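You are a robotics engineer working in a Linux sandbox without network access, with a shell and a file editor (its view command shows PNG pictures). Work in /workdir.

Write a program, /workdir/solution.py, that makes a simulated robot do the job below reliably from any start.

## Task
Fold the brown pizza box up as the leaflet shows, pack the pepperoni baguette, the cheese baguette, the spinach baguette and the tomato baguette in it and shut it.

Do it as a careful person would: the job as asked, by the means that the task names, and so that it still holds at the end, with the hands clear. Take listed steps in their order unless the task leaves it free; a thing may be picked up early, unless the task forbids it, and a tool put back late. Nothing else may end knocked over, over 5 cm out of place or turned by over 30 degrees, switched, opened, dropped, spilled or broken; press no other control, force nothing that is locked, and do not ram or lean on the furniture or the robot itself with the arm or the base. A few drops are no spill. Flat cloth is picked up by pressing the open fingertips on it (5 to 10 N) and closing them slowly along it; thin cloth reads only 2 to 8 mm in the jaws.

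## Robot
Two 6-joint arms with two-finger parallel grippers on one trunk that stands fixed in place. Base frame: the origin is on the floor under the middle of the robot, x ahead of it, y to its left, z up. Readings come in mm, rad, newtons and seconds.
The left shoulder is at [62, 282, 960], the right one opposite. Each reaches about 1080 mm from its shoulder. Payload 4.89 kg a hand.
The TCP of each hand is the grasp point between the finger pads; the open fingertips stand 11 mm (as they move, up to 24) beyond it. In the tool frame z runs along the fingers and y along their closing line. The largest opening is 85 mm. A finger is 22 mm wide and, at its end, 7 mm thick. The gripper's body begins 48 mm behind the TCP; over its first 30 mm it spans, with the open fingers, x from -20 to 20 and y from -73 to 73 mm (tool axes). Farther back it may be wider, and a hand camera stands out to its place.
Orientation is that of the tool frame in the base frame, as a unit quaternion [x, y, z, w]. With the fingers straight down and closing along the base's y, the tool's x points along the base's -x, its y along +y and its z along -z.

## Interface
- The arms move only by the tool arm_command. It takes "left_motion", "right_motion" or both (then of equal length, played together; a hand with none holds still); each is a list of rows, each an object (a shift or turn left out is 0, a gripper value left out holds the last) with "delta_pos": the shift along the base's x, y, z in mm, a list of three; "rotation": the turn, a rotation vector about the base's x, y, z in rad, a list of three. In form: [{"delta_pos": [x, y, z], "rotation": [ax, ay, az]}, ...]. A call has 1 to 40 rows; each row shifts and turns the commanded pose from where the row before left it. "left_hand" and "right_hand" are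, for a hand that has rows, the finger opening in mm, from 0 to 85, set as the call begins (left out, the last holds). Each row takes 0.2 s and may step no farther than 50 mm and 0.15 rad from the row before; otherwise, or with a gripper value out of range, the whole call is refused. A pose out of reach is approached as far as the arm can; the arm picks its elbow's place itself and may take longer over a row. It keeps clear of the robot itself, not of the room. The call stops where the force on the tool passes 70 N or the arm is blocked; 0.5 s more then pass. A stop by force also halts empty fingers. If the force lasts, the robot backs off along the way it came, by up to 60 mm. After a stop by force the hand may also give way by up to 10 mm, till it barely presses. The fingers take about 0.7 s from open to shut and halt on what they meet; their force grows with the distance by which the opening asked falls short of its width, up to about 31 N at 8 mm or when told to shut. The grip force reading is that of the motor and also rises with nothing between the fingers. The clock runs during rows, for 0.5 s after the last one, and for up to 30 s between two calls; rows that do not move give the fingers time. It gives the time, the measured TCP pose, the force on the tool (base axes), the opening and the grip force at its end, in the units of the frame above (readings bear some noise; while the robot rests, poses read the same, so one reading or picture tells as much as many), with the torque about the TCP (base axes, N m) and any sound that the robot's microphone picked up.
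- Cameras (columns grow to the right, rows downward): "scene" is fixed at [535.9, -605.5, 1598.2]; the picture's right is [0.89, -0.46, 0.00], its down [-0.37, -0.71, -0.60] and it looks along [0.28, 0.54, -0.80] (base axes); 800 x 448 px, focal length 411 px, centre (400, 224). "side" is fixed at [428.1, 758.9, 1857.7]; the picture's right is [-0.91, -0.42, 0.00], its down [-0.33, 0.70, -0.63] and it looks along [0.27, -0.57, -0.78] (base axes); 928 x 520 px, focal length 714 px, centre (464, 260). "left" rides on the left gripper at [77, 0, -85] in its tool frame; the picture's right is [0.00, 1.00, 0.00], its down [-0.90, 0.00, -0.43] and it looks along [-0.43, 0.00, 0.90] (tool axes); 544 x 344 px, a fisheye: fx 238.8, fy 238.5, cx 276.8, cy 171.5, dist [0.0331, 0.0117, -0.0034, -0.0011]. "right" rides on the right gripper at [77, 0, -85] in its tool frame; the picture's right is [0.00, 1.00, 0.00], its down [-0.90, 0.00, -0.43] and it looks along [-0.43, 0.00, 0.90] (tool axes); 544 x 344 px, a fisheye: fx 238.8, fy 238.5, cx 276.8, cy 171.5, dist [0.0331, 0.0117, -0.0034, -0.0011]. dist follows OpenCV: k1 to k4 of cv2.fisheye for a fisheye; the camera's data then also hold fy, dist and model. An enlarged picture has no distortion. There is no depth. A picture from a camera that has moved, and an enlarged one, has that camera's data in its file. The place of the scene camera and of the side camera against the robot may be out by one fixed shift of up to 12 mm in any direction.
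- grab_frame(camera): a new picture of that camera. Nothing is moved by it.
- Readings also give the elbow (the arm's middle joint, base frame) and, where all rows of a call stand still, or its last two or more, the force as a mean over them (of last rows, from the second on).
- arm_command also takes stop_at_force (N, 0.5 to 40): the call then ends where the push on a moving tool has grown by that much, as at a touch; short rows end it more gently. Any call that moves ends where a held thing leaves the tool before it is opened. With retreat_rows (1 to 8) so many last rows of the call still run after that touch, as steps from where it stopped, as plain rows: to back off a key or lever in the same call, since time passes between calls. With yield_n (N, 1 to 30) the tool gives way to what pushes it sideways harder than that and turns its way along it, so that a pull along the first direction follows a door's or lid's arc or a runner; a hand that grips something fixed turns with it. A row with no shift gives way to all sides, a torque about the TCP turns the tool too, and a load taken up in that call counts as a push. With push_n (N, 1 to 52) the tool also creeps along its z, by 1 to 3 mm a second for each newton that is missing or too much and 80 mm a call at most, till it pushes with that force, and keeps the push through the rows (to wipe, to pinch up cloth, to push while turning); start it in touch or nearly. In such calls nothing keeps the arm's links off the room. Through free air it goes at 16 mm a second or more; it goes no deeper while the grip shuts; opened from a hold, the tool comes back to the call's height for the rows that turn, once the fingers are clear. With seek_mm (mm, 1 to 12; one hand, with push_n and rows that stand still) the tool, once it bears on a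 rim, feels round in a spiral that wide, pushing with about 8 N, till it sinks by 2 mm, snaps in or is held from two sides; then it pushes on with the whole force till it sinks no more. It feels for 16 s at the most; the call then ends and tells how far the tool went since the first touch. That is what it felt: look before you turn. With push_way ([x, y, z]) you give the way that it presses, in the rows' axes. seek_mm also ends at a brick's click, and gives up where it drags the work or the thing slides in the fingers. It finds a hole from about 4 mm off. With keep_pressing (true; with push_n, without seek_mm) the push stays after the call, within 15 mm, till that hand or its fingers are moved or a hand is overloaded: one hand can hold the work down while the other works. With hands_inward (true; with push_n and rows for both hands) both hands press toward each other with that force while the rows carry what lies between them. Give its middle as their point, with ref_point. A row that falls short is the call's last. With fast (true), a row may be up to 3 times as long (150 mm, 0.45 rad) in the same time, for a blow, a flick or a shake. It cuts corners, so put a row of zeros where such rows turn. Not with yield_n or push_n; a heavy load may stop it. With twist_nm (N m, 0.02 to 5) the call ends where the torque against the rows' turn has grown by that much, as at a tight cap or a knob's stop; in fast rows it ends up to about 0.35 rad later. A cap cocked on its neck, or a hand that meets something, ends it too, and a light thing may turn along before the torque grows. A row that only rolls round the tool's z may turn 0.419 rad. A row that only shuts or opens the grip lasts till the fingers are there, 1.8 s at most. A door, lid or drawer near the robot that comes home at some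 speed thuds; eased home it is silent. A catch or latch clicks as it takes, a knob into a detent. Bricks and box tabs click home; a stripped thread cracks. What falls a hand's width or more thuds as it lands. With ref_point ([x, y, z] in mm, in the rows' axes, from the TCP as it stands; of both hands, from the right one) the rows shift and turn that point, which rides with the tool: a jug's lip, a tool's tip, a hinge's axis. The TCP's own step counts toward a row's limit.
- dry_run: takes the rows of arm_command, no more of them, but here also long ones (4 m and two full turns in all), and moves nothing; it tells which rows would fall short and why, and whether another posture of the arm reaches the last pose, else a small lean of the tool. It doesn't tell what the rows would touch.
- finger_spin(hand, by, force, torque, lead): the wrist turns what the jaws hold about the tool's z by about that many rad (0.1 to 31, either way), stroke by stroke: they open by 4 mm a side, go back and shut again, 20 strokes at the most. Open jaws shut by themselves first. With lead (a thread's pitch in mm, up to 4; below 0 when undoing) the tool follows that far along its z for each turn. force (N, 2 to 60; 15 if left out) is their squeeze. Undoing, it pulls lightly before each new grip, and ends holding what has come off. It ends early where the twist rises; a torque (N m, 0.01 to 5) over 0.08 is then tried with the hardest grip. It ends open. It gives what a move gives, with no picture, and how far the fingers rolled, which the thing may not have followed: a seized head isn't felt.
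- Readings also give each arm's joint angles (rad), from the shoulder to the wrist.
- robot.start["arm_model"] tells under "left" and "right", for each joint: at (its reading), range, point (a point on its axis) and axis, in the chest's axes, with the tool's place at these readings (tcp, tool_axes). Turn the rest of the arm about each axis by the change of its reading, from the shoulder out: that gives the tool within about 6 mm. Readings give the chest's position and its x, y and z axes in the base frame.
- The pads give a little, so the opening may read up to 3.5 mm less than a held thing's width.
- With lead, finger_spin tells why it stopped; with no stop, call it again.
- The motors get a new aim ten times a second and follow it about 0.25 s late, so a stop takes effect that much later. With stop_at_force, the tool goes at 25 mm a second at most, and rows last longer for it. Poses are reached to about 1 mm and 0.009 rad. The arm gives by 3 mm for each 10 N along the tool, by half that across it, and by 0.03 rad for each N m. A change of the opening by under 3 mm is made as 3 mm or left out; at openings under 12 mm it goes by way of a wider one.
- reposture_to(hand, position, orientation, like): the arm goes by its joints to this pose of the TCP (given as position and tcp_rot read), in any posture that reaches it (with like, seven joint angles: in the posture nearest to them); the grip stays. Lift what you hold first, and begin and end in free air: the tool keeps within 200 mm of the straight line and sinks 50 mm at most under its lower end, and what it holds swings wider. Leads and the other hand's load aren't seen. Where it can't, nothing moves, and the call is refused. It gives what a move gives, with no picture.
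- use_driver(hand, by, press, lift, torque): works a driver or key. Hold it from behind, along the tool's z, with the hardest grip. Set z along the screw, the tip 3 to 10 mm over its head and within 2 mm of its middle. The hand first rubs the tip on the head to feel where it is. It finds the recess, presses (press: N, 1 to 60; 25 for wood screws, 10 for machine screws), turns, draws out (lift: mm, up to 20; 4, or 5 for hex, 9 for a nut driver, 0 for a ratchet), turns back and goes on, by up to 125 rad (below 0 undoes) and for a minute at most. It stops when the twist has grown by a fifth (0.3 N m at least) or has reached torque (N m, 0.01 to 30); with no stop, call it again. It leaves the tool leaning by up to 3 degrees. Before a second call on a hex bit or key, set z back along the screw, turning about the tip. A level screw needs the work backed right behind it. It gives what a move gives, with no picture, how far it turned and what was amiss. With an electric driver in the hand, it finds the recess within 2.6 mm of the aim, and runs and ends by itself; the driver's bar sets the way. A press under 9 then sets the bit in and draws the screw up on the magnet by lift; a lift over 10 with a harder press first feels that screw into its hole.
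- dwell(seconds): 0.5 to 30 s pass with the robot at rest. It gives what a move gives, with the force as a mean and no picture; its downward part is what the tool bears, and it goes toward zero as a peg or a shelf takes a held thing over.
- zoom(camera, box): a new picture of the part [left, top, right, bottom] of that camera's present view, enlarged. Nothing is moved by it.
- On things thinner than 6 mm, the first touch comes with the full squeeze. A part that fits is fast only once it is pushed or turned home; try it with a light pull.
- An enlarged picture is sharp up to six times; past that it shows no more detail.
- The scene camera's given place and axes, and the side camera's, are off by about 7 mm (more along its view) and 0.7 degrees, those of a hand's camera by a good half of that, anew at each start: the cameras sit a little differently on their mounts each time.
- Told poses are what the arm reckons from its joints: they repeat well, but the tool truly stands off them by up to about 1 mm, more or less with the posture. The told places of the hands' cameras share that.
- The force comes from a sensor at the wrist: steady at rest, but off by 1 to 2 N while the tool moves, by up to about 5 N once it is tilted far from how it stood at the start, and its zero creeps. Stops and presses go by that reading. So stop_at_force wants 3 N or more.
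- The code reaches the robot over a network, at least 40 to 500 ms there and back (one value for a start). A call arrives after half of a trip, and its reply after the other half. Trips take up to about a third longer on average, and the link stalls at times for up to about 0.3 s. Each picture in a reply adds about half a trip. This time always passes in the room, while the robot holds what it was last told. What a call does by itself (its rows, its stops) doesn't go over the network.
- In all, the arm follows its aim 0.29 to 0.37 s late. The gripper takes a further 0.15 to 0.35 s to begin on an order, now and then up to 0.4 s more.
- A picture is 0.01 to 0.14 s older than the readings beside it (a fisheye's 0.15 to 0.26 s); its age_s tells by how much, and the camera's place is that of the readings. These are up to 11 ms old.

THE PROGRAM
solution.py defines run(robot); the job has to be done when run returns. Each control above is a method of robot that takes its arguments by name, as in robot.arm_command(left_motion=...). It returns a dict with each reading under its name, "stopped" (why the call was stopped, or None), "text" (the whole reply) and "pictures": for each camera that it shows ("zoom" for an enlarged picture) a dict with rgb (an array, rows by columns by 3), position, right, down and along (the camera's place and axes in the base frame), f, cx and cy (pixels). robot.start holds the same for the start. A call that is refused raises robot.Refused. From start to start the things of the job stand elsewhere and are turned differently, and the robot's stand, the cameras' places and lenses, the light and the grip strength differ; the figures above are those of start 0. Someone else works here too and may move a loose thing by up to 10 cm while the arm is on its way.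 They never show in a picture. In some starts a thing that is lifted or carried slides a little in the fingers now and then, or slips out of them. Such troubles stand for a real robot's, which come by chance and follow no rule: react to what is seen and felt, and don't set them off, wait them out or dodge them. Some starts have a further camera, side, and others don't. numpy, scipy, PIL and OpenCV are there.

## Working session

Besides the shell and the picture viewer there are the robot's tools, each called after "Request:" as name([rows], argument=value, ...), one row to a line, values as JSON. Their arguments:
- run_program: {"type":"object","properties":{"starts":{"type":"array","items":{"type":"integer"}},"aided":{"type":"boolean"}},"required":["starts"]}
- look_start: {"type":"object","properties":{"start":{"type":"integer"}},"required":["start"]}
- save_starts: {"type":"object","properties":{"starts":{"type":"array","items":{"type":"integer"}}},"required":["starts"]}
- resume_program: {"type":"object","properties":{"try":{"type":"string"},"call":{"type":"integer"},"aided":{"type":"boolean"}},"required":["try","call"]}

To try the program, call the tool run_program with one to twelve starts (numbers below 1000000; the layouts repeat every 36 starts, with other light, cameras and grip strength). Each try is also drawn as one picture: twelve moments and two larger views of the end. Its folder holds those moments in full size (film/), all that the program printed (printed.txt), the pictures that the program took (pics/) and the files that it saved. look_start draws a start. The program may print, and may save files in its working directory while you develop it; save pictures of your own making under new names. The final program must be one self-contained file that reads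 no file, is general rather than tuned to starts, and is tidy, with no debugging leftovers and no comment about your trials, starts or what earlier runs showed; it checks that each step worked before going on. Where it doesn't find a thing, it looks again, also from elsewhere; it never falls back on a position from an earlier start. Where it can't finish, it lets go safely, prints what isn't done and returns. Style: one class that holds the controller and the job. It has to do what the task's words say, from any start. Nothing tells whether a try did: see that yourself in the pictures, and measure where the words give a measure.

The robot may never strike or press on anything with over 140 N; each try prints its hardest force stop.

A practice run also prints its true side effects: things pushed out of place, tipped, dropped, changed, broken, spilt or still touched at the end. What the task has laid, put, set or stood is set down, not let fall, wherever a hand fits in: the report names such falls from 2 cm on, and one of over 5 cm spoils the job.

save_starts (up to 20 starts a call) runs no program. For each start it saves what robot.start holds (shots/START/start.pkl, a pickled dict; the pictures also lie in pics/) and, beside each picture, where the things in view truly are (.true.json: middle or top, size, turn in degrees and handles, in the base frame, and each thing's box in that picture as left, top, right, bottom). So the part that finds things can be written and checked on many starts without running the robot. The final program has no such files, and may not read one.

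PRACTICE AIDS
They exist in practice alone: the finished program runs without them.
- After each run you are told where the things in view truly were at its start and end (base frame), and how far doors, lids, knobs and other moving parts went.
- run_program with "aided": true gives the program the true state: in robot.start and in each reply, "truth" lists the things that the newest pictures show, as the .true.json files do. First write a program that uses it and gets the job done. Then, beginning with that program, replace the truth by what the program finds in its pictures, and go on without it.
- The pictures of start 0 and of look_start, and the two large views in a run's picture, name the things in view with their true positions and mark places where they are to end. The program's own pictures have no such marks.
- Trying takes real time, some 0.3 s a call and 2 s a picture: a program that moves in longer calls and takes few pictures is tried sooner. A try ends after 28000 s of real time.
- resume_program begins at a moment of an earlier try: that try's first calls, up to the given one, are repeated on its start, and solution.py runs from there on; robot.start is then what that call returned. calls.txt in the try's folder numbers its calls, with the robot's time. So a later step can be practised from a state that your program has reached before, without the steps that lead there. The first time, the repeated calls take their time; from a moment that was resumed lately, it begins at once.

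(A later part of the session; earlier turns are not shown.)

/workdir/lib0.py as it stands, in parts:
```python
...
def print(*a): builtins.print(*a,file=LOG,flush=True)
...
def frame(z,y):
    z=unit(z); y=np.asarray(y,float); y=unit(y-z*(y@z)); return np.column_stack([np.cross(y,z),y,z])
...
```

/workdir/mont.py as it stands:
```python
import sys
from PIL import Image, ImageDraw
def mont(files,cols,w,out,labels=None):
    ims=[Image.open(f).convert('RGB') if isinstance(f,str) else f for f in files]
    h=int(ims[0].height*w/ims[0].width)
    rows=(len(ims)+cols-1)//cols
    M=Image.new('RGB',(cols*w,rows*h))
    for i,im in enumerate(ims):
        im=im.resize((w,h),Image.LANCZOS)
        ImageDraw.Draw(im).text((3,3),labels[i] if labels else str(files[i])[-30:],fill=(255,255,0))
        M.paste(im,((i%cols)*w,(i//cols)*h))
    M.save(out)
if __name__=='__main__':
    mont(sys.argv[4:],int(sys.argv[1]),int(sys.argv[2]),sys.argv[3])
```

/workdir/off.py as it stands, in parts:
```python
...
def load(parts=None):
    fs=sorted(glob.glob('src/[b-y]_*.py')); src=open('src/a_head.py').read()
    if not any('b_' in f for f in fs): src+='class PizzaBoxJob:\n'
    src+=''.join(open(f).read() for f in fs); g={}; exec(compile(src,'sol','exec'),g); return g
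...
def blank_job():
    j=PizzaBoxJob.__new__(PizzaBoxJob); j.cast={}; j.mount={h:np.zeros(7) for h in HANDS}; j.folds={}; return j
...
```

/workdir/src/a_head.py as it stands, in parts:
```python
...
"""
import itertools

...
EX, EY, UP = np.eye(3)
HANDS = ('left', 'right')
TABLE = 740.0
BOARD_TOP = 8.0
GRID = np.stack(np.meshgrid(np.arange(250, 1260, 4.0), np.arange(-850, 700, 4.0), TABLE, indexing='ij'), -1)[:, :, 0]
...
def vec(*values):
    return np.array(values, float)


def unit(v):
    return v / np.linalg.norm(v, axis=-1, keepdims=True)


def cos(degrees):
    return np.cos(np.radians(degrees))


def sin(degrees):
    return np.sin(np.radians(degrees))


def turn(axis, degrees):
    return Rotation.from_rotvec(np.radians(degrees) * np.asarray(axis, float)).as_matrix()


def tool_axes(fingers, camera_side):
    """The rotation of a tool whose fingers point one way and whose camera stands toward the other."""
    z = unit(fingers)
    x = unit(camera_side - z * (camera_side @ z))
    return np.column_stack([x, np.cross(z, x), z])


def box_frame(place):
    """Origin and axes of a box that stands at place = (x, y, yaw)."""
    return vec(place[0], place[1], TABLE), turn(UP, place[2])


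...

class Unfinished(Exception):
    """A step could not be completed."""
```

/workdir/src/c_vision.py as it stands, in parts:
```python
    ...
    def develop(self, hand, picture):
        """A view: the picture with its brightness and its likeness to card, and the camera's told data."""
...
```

View /workdir/v/a.png

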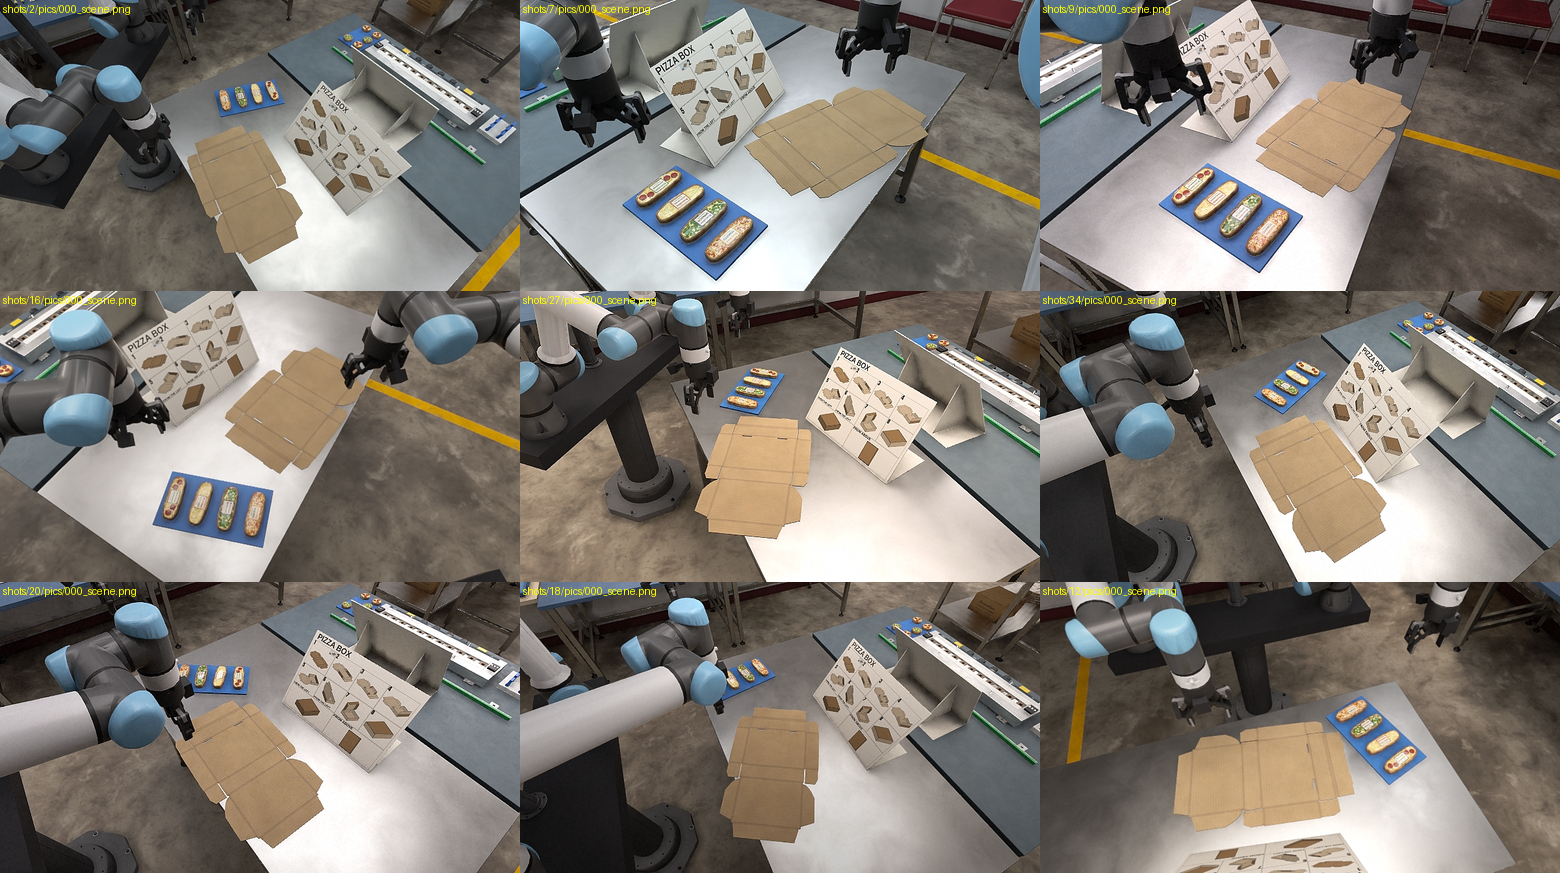

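```bash
cd /workdir && for r in 025 027; do echo "## $r"; sed 's/e=\[[^]]*\]//; s/  */ /g' runs/${r}_start14/log.txt | grep -v '^\[[0-9]*\]  *t=[^S]*$' | cut -c1-170 | paste - - | cut -c1-200 | head -24; done; sed -n '86,96p' runs/027_start14/calls.txt | cut -c1-200; ls runs/047_start14; cat runs/047_start14/printed.txt | tail -5 | cut -c1-300
```

```text
## 025
 ang iw=1 lbe=80 rbe=82 wt=44 fw=44 ls=82 rs=83 rfe=80 [718, -112, 741, 172]	 ang iw=1 lbe=80 rbe=82 wt=44 fw=44 ls=82 rs=83 rfe=80 [718, -112, 741, 172]
(95, 90) pad [-0. 95.4 90.1] edge [85. 98.6] F [-1.3 1.6 0.9] [61.8, 53.8, 2.5] ears [82.8, 83.2, 80.2, 80.9] [730.0, -27.0, 742.0]	 57.6 0.1 []
(68, 86) pad [-0.1 68.5 85.5] edge [56.7 91.6] F [-1.9 1.9 0.5] [76.7, 57.8, 3.3] ears [86.5, 86.7, 80.1, 80.8] [730.0, -27.0, 742.0]	 57.6 0.1 []
(49, 74) pad [-0. 49.6 74.9] edge [36.9 78. ] F [-1.8 1.2 2.5] [87.5, 62.8, 6.0] ears [98.5, 97.7, 81.1, 81.5] [730.0, -27.0, 742.0]	 58.0 0.7 []
(39, 57) pad [ 0.1 39.9 60.2] edge [28.8 60.1] F [-1.5 1.6 8.1] [91.3, 69.0, 15.9] ears [104.8, 103.8, 85.1, 85.1] [730.0, -27.0, 741.0]	 59.2 2.3 []
(41, 40) pad [-0.2 41.5 40.8] edge [32.3 36.5] F [-1.5 0.6 3.7] [90.5, 91.0, 19.3] ears [90.0, 90.0, 89.4, 89.4] [730.0, -27.0, 742.0]	 53.5 0.9 []
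(48, 27) pad [-0.1 47.7 29.9] edge [40. 23.9] F [-0.4 -1.8 5.9] [89.2, 97.6, 29.5] ears [89.6, 89.6, 90.0, 90.0] [730.0, -27.0, 741.0]	 45.6 2.4 []
(58, 17) pad [ 0.2 57. 19.9] edge [51.8 12.4] F [ 0.5 -2.9 5.7] [89.3, 97.6, 48.3] ears [89.6, 89.6, 90.0, 90.0] [731.0, -27.0, 741.0]	 35.2 1.2 []
(68, 13) pad [-0.2 65.8 14.8] edge [62.2 7. ] F [ 0. -5.1 3.4] [89.1, 97.3, 62.0] ears [89.6, 89.6, 90.0, 90.0] [731.0, -26.0, 742.0]	 24.4 2.9 []
(76, 11) pad [-0. 72. 14.4] edge [64.4 6.9] F [-1.1 -9.8 7.5] [88.9, 91.0, 71.1] ears [89.5, 89.5, 90.0, 90.0] [731.0, -26.0, 741.0]	 22.3 22.1 []
(83, 11) pad [ 0.1 78.5 14.1] edge [65.4 6.9] F [ -0.8 -10.8 7.3] [88.8, 88.9, 74.3] ears [89.5, 89.5, 89.9, 89.9] [731.0, -26.0, 741.0]	 21.6 20.2 []
end pad [ 0.2 78.8 13.9] edge [66.1 6.9] F [ -1.3 -10. 6.1] [88.8, 87.3, 76.7] ears [89.5, 89.5, 89.9, 89.9] [731.0, -26.0, 741.0]	 20.8 19.8 []
open pad [ 0.6 63.6 16.3] edge [60.2 9.7] F [-0.4 -1.8 2.5] [88.3, 85.0, 71.7] ears [89.5, 89.5, 89.9, 89.9] [731.0, -26.0, 742.0]	 30.8 0.8 []
up pad [ -0.4 67.9 122.8] edge [75.1 74.3] F [-0.4 -0.4 -0.4] [50.4, 55.8, 43.3] ears [84.3, 84.5, 86.4, 86.6] [731.0, -26.0, 742.0]	 30.4 0.0 []
## 027
 ang iw=75 fw=89 wt=89 rfe=90 lbe=80 rbe=82 ls=90 rs=90 [719, -112, 741, 172]	 ang iw=75 fw=89 wt=88 rfe=90 lbe=80 rbe=82 ls=90 rs=90 [719, -112, 741, 172]
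start pad [-0.3 69.5 14.7] edge [66.3 6.9] F [-1.7 -9.7 7. ] [88.8, 86.6, 77.7] ears [89.5, 89.9, 89.9] [731.0, -26.0, 741.0]	 20.8 19.1 []
dwell pad [-0.4 70.8 14.9] edge [69.6 6.9] F [-0.9 -4.5 6.7] [88.9, 79.3, 88.7] ears [89.5, 89.9, 89.9] [731.0, -26.0, 741.0]	 18.0 20.2 []
dwell pad [-0.4 71.4 14.8] edge [71.1 6.8] F [-0.4 -3.4 8.2] [89.0, 76.5, 93.2] ears [89.5, 89.9, 89.9] [731.0, -26.0, 741.0]	 16.8 17.7 []
lam6 pad [-0.3 74. 14.9] edge [73. 6.8] F [0.6 5.2 3.6] [89.2, 73.5, 98.3] ears [89.5, 89.9, 89.9] [731.0, -26.0, 741.0]	 15.1 14.3 []
lam12 pad [-0.3 73.5 16.3] edge [72.6 6.9] F [-1.5 5.2 4.5] [89.1, 73.3, 98.0] ears [89.5, 89.9, 89.9] [731.0, -26.0, 741.0]	 16.1 15.5 []
lam0 pad [-0.5 74.1 14.1] edge [72.9 6.8] F [2.1 2.6 0.4] [89.2, 73.5, 98.2] ears [89.5, 89.6, 89.4] [731.0, -26.0, 742.0]	 15.6 14.5 []
lam-6 pad [-0.2 74.6 13.4] edge [73. 6.8] F [0.7 5. 1.4] [90.5, 71.0, 100.9] ears [89.5, 89.6, 89.4] [731.0, -26.0, 742.0]	 17.2 17.9 []
lam0 pad [-0.1 75.9 14. ] edge [79. 6.6] F [-0.8 8.6 1.6] [90.2, 68.9, 109.7] ears [89.5, 89.2, 89.0] [731.0, -26.0, 742.0]	 10.3 15.3 []
lam8 pad [-0.2 75. 14.8] edge [79.2 6.4] F [-0.7 5.6 3.9] [89.8, 70.9, 108.0] ears [89.5, 88.8, 88.7] [731.0, -26.0, 741.0]	 12.8 19.8 []
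lam0 pad [-0.1 76.2 13.5] edge [80.2 5.4] F [-0.1 8.2 2.3] [90.4, 79.4, 100.9] ears [89.5, 88.8, 88.8] [731.0, -26.0, 742.0]	 9.6 13.1 ['heard: click, click']
lam8 pad [ 0.1 74.8 14.5] edge [79.2 5.5] F [-0.9 5.6 3.8] [89.5, 79.1, 100.0] ears [89.5, 88.8, 88.8] [731.0, -26.0, 741.0]	 12.8 22.5 []
lam0 pad [-0. 76. 12.9] edge [80.2 5.3] F [0.2 8.4 0.4] [90.4, 80.3, 100.1] ears [89.5, 88.8, 88.8] [731.0, -26.0, 742.0]	 9.6 21.9 []
open pad [ 0.3 68.1 13.7] edge [79.1 5.4] F [-0.2 0.2 0.5] [89.5, 80.4, 98.7] ears [89.5, 88.8, 88.8] [731.0, -26.0, 742.0]	 30.4 0.1 []
up pad [ -1.1 64.6 127.3] edge [79.1 5.4] F [-0.4 -0.4 0. ] [89.5, 80.4, 98.7] ears [89.5, 88.8, 88.8] [731.0, -26.0, 742.0]	 30.4 0.0 []
86 241.7 s arm_command
87 243.4 s arm_command
88 245.1 s arm_command
89 246.8 s arm_command
90 248.2 s arm_command
91 249.7 s arm_command
92 251.2 s arm_command
93 251.4 s grab_frame
94 251.8 s grab_frame
95 252.2 s grab_frame
96 253.6 s arm_command
calls.txt
f1.json
f1.png
f2.json
f2.png
film
film.png
g0.json
g0.png
g1.json
g1.png
log.txt
pics
printed.txt
solution.py
```

```bash
cd /workdir && ls runs/044_start14 | head -30; python mont.py 3 520 v/a.png runs/044_start14/b_pepperoni.png runs/044_start14/h_pepperoni.png runs/044_start14/b_tomato.png runs/044_start14/h_spinach.png runs/044_start14/f1.png runs/047_start14/g0.png; grep -h -o "stopped in row.*" runs/*/log.txt | sed 's/[0-9]\+/N/g' | sort | uniq -c | sort -rn | head; python - <<'E'
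import pickle
s=pickle.load(open('/workdir/shots/2/start.pkl','rb')); print(list(s.keys())); print(s['pictures']['left'].keys())
import glob,numpy as np
print({tuple(np.round(np.array(pickle.load(open(f,'rb'))['chest position']))) for f in glob.glob('/workdir/shots/*/start.pkl')},{tuple(pickle.load(open(f,'rb'))['arm_model']['right']['point'][0]) for f in glob.glob('/workdir/shots/*/start.pkl')})
E
```

```text
b_cheese.json
b_cheese.png
b_pepperoni.json
b_pepperoni.png
b_spinach.json
b_spinach.png
b_tomato.json
b_tomato.png
calls.txt
f1.json
f1.png
film
film.png
h_cheese.json
h_cheese.png
h_pepperoni.json
h_pepperoni.png
h_spinach.json
h_spinach.png
h_tomato.json
h_tomato.png
log.txt
pics
printed.txt
solution.py
     27 stopped in row N (left hand): the force on the tool changed 
     26 stopped in row N (right hand): the force on the tool changed
     12 stopped in row N (left hand): the held thing left the tool; 
      6 stopped in row N (right hand): the held thing left the tool;
      6 stopped in row N (right hand): the force on the tool change
      2 stopped in row N (right hand): the force on the tool passed 
['stopped', 'text', 't', 'left_position', 'left_tcp_rot', 'left_force', 'left_ft_torque', 'left_opening', 'left_finger_force', 'left_joint angles', 'left_elbow', 'right_position', 'right_tcp_rot', 'right_force', 'right_ft_torque', 'right_opening', 'right_finger_force', 'right_joint angles', 'right_elbow', 'chest position', 'chest axes', 'pictures', 'arm_model']
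dict_keys(['position', 'right', 'down', 'along', 'f', 'cx', 'cy', 'fy', 'dist', 'model', 'age_s', 'rgb'])
{(np.float64(0.0), np.float64(0.0), np.float64(960.0))} {(60.0, -420.0, 0.0)}
```

View /workdir/v/a.png

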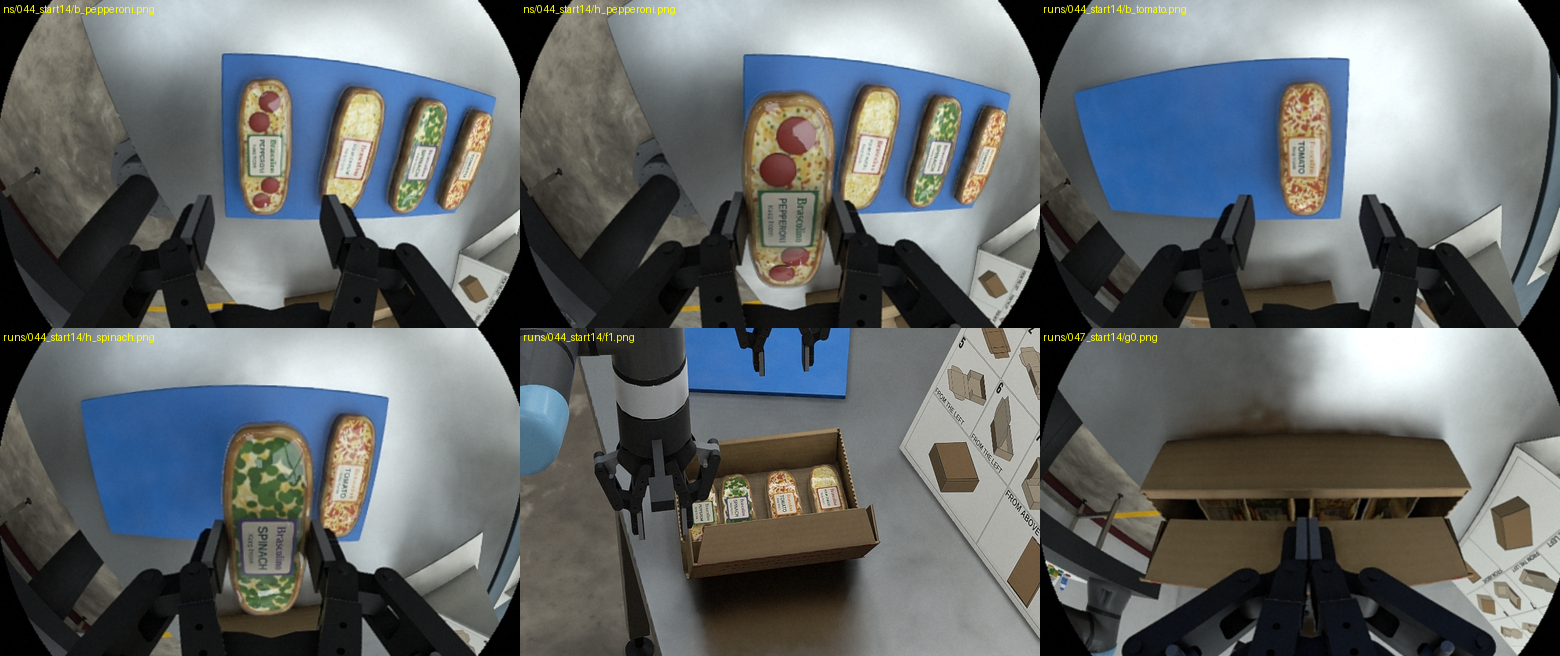

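```bash
cd /workdir && python - <<'E'
s=open('src/a_head.py').read()
s=s.replace('''def box_frame(place):''','''def leaning(toward, degrees, camera_side):
    """The rotation of a tool that points down, with its wrist leaning toward one side."""
    return tool_axes(-UP * cos(degrees) - unit(toward) * sin(degrees), camera_side)


def fingertip(opening=0, side=0):
    """In the tool frame: the end of the pad on that side, or the spot between both ends."""
    return vec(0, side * opening / 2, np.interp(opening, (0, 20, 48, 70, 85), (24.5, 24, 21, 16, 11)))


def pad_toward(way, axes, opening):
    """In the tool frame: the end of the pad that stands toward the given way."""
    return fingertip(opening, np.sign(axes[:, 1] @ way))


def tool_pose(point, axes, tip=fingertip()):
    """The pose that puts a spot of the tool at a point."""
    return np.asarray(point, float) - axes @ tip, axes


def shifted(pose, shift):
    return pose[0] + shift, pose[1]


def box_frame(place):''')
s=s.replace('''class Unfinished(Exception):
    """A step could not be completed."""
''','''class Unfinished(Exception):
    """A step could not be completed."""


class Blocked(Unfinished):
    """A hand met something hard or could not get to its aim."""
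''')
s=s.replace("TABLE = 740.0\n","OTHER = {'left': 'right', 'right': 'left'}\nSIDE = {'left': 1, 'right': -1}\nTABLE = 740.0\n")
open('src/a_head.py','w').write(s)
E
cat > src/b_motion.py <<'E'
class PizzaBoxJob:
    """The controller of the two arms, and the job."""

    def __init__(self, robot):
        self.robot, self.reply = robot, robot.start
        self.aim = {hand: self.pose(hand) for hand in HANDS}
        self.base = {hand: np.add(robot.start['chest position'], robot.start['arm_model'][hand]['point'][0]) for hand in HANDS}
        self.cast, self.mount = {}, {hand: np.zeros(7) for hand in HANDS}
        self.place, self.folds, self.clicks = None, {}, 0
        self.edge, self.board, self.obstacles, self.room = None, None, None, None

    # ------------------------------------------------------------------ moving the arms

    def note(self, reply):
        self.reply = reply
        self.clicks += sum(line.count('click') for line in reply['text'].split('\n') if 'heard' in line)

    def pose(self, hand):
        return vec(*self.reply[hand + '_position']), Rotation.from_quat(self.reply[hand + '_tcp_rot']).as_matrix()

    def world(self, pose):
        origin, axes = box_frame(self.place)
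        return origin + axes @ pose[0], axes @ pose[1]

    def local(self, pose):
        origin, axes = box_frame(self.place)
        return (pose[0] - origin) @ axes, axes.T @ pose[1]

    def spot(self, hand, tip):
        """Where a spot of the tool is, in the box frame."""
        position, axes = self.local(self.pose(hand))
        return position + axes @ tip

    def force(self, hand):
        """The force on the tool, in the box's axes."""
        return vec(*self.reply[hand + '_force']) @ box_frame(self.place)[1]

    def opening(self, hand):
        return self.reply[hand + '_opening']

    def wait(self, seconds):
        self.note(self.robot.dwell(seconds=seconds))

    @staticmethod
    def subdivide(start, path, step):
        """The poses and rows of short steps along a path."""
        track = []
        for position, rot in path:
            shift, swing = position - start[0], Rotation.from_matrix(rot @ start[1].T).as_rotvec()
            count = int(max(np.linalg.norm(shift) / step, np.linalg.norm(swing) / 0.13)) + 1
            row = {'delta_pos': (shift / count).tolist(), 'rotation': (swing / count).tolist()}
            track += [((start[0] + share * shift, Rotation.from_rotvec(share * swing).as_matrix() @ start[1]), row)
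                      for share in np.arange(1, count + 1) / count]
            start = position, rot
        return track

    def drive(self, paths, openings=None, step=40, rest=2, **options):
        """Move the hands together along their paths (base frame); False where a touch ended that as asked."""
        options.update({hand + '_hand': float(width) for hand, width in (openings or {}).items() if width is not None})
        paths = {hand: list(path) or [self.aim[hand]] for hand, path in paths.items()}
        for _ in range(20):
            tracks = {hand: self.subdivide(self.aim[hand], path, step) for hand, path in paths.items()}
            length = max(map(len, tracks.values())) + rest
            for track in tracks.values():
                track += [(track[-1][0], {'delta_pos': [0, 0, 0]})] * (length - len(track))
            self.note(self.robot.arm_command(**{hand + '_motion': [row for _, row in track[:40]] for hand, track in tracks.items()}, **options))
            stopped, done = self.reply['stopped'], min(length, 40)
            for hand, track in tracks.items():
                strayed = np.linalg.norm(self.pose(hand)[0] - track[done - 1][0][0]) > 20
                self.aim[hand] = self.pose(hand) if stopped or strayed or 'push_n' in options else track[done - 1][0]
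                if strayed and not stopped and 'push_n' not in options:
                    raise Blocked(f'the {hand} hand fell short of its aim')
            if stopped and 'held thing' in stopped:
                done = int(re.search(r'row (\d+)', stopped + ' row 1')[1]) - 1
            elif stopped and 'stop_at_force' in options:
                return False
            elif stopped:
                raise Blocked(stopped)
            elif done == length:
                return True
            paths = {hand: [pose for pose, _ in track[done:max(length - rest, done + 1)]] for hand, track in tracks.items()}
        raise Blocked('the hands keep being stopped')

    def follow(self, hand, path, opening=None, **options):
        """Move one hand along a path in the box frame."""
        return self.drive({hand: [self.world(pose) for pose in path]}, {hand: opening}, **options)

    def grip(self, hand, opening):
        """Set the fingers, and tell where they halted."""
        self.follow(hand, [], opening, rest=5)
        return self.opening(hand)

    def wrist(self, hand, position, fingers):
        """The wrist's centre, the axis that the wrist rolls from, and the normal of the arm's plane."""
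        centre = position - 242 * fingers
        out = centre - self.base[hand]
        heading = np.arctan2(out[..., 1], out[..., 0]) + SIDE[hand] * np.arcsin(134 / np.maximum(np.hypot(out[..., 0], out[..., 1]), 135))
        across = np.stack([-np.sin(heading), np.cos(heading), 0 * heading], -1)
        return centre, -unit(np.cross(fingers, across)), across

    def roll(self, hand, position, rot):
        zero = self.wrist(hand, position, rot[..., 2])[1]
        return np.degrees(np.arctan2((np.cross(zero, rot[..., 0]) * rot[..., 2]).sum(-1), (zero * rot[..., 0]).sum(-1)))

    def glide(self, hand, start, goal):
        """A straight path (base frame) on which the wrist rolls the way that its joint allows."""
        rolls = [self.roll(hand, *pose) for pose in (start, goal)]
        swing = abs(rolls[1] - rolls[0]) + np.degrees(np.arccos(np.clip(start[1][:, 2] @ goal[1][:, 2], -1, 1)))
        path = []
        for share in np.linspace(0, 1, int(max(np.linalg.norm(goal[0] - start[0]) / 38, swing / 6.5)) + 2)[1:]:
            position, fingers = start[0] + share * (goal[0] - start[0]), unit(start[1][:, 2] * (1 - share) + goal[1][:, 2] * share)
            zero = self.wrist(hand, position, fingers)[1]
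            path.append((position, tool_axes(fingers, turn(fingers, rolls[0] + share * (rolls[1] - rolls[0])) @ zero)))
        return path

    def fly(self, hand, goal, opening=None, rest=2):
        """Go straight through free air to a pose in the box frame."""
        self.drive({hand: self.glide(hand, self.aim[hand], self.world(goal))}, {hand: opening}, rest=rest)
        if rest >= 2:
            self.aim[hand] = self.pose(hand)

    def rise(self, hand, height):
        """Lift the TCP straight up to a height over the table."""
        position, rot = self.aim[hand]
        if position[2] < TABLE + height:
            self.drive({hand: [(vec(position[0], position[1], TABLE + height), rot)]}, rest=0)

    def park(self, hand, height=250):
        """Take a hand up and out of the other's way."""
        self.rise(hand, height)
        goal = vec(450, 400 if hand == 'left' else -540, 1080), tool_axes(-UP, -EX)
        self.drive({hand: self.glide(hand, self.aim[hand], goal)})

    def look(self, hand):
        reply = self.robot.grab_frame(camera=hand)
        return self.develop(hand, reply['pictures'][hand])

E
sed -i 's/^import itertools$/import itertools\nimport re/' src/a_head.py
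cat > t7.py <<'E'
from off import *
import json,itertools
j=blank_job(); j.base={'left':vec(60,420,960),'right':vec(60,-420,960)}
def stretch(p,R):
    c,zero,ac=j.wrist('left',p,R[:,2]); k=c+100*zero-j.base['left']; return 817-np.sqrt(k@k-(k@ac)**2)
for s in range(36):
    T={t['name']:t for t in json.load(open(f'shots/{s}/pics/000_scene.true.json'))['things']}
    for k in ('pepperoni','cheese','spinach','tomato'):
        t=T[k+' baguette']; c=vec(*t['centre'][:2],753); u=turn(UP,t['yaw'])@EX; r=unit((j.base['left']-c)*[1,1,0]); u*=np.sign(u@r); n=np.cross(UP,u); n*=np.sign(n@r)
        def m(off,al,ac,yw):
            uu=unit(u*cos(yw)+n*sin(yw)); nn=unit(n*cos(yw)-u*sin(yw))
            z=-(UP*cos(al)+uu*sin(al))*cos(ac)-nn*sin(ac); return stretch(*tool_pose(c+off*u,tool_axes(z,uu),fingertip(48)))
        if m(0,0,0,0)<15: print(s,k[:4],'d',int(np.linalg.norm((c-j.base['left'])[:2])),'ang',int(np.degrees(np.arccos(u@r))),[int(m(*a)) for a in ((0,0,0,0),(0,0,10,0),(20,20,10,0),(30,35,12,0),(30,35,12,15),(30,35,12,30),(35,45,15,30))])
E
python t7.py
```

```text
1 pepp d 957 ang 50 [-32, 2, 65, 100, 117, 125, 146]
4 pepp d 959 ang 56 [-34, 3, 59, 93, 111, 120, 141]
5 pepp d 940 ang 77 [-16, 28, 44, 54, 84, 107, 121]
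20 pepp d 1007 ang 72 [-82, -39, -13, 2, 29, 50, 66]
20 chee d 932 ang 66 [-7, 34, 71, 92, 117, 135, 152]
21 pepp d 925 ang 85 [0, 44, 47, 51, 87, 114, 130]
22 pepp d 1002 ang 79 [-78, -33, -18, -5, 25, 48, 65]
22 chee d 923 ang 83 [1, 47, 54, 60, 95, 120, 137]
23 pepp d 947 ang 29 [-23, 0, 89, 141, 141, 131, 151]
25 spin d 921 ang 81 [3, 48, 59, 69, 102, 126, 143]
25 toma d 1000 ang 84 [-76, -31, -24, -17, 16, 42, 58]
28 pepp d 939 ang 75 [-14, 29, 51, 67, 97, 118, 136]
31 pepp d 932 ang 63 [-8, 33, 74, 97, 121, 137, 155]
34 pepp d 1045 ang 53 [-121, -85, -24, 13, 28, 35, 56]
34 chee d 981 ang 55 [-57, -19, 37, 73, 90, 98, 119]
34 spin d 919 ang 48 [5, 39, 108, 149, 162, 165, 186]
35 toma d 963 ang 82 [-38, 6, 16, 25, 58, 83, 100]
```

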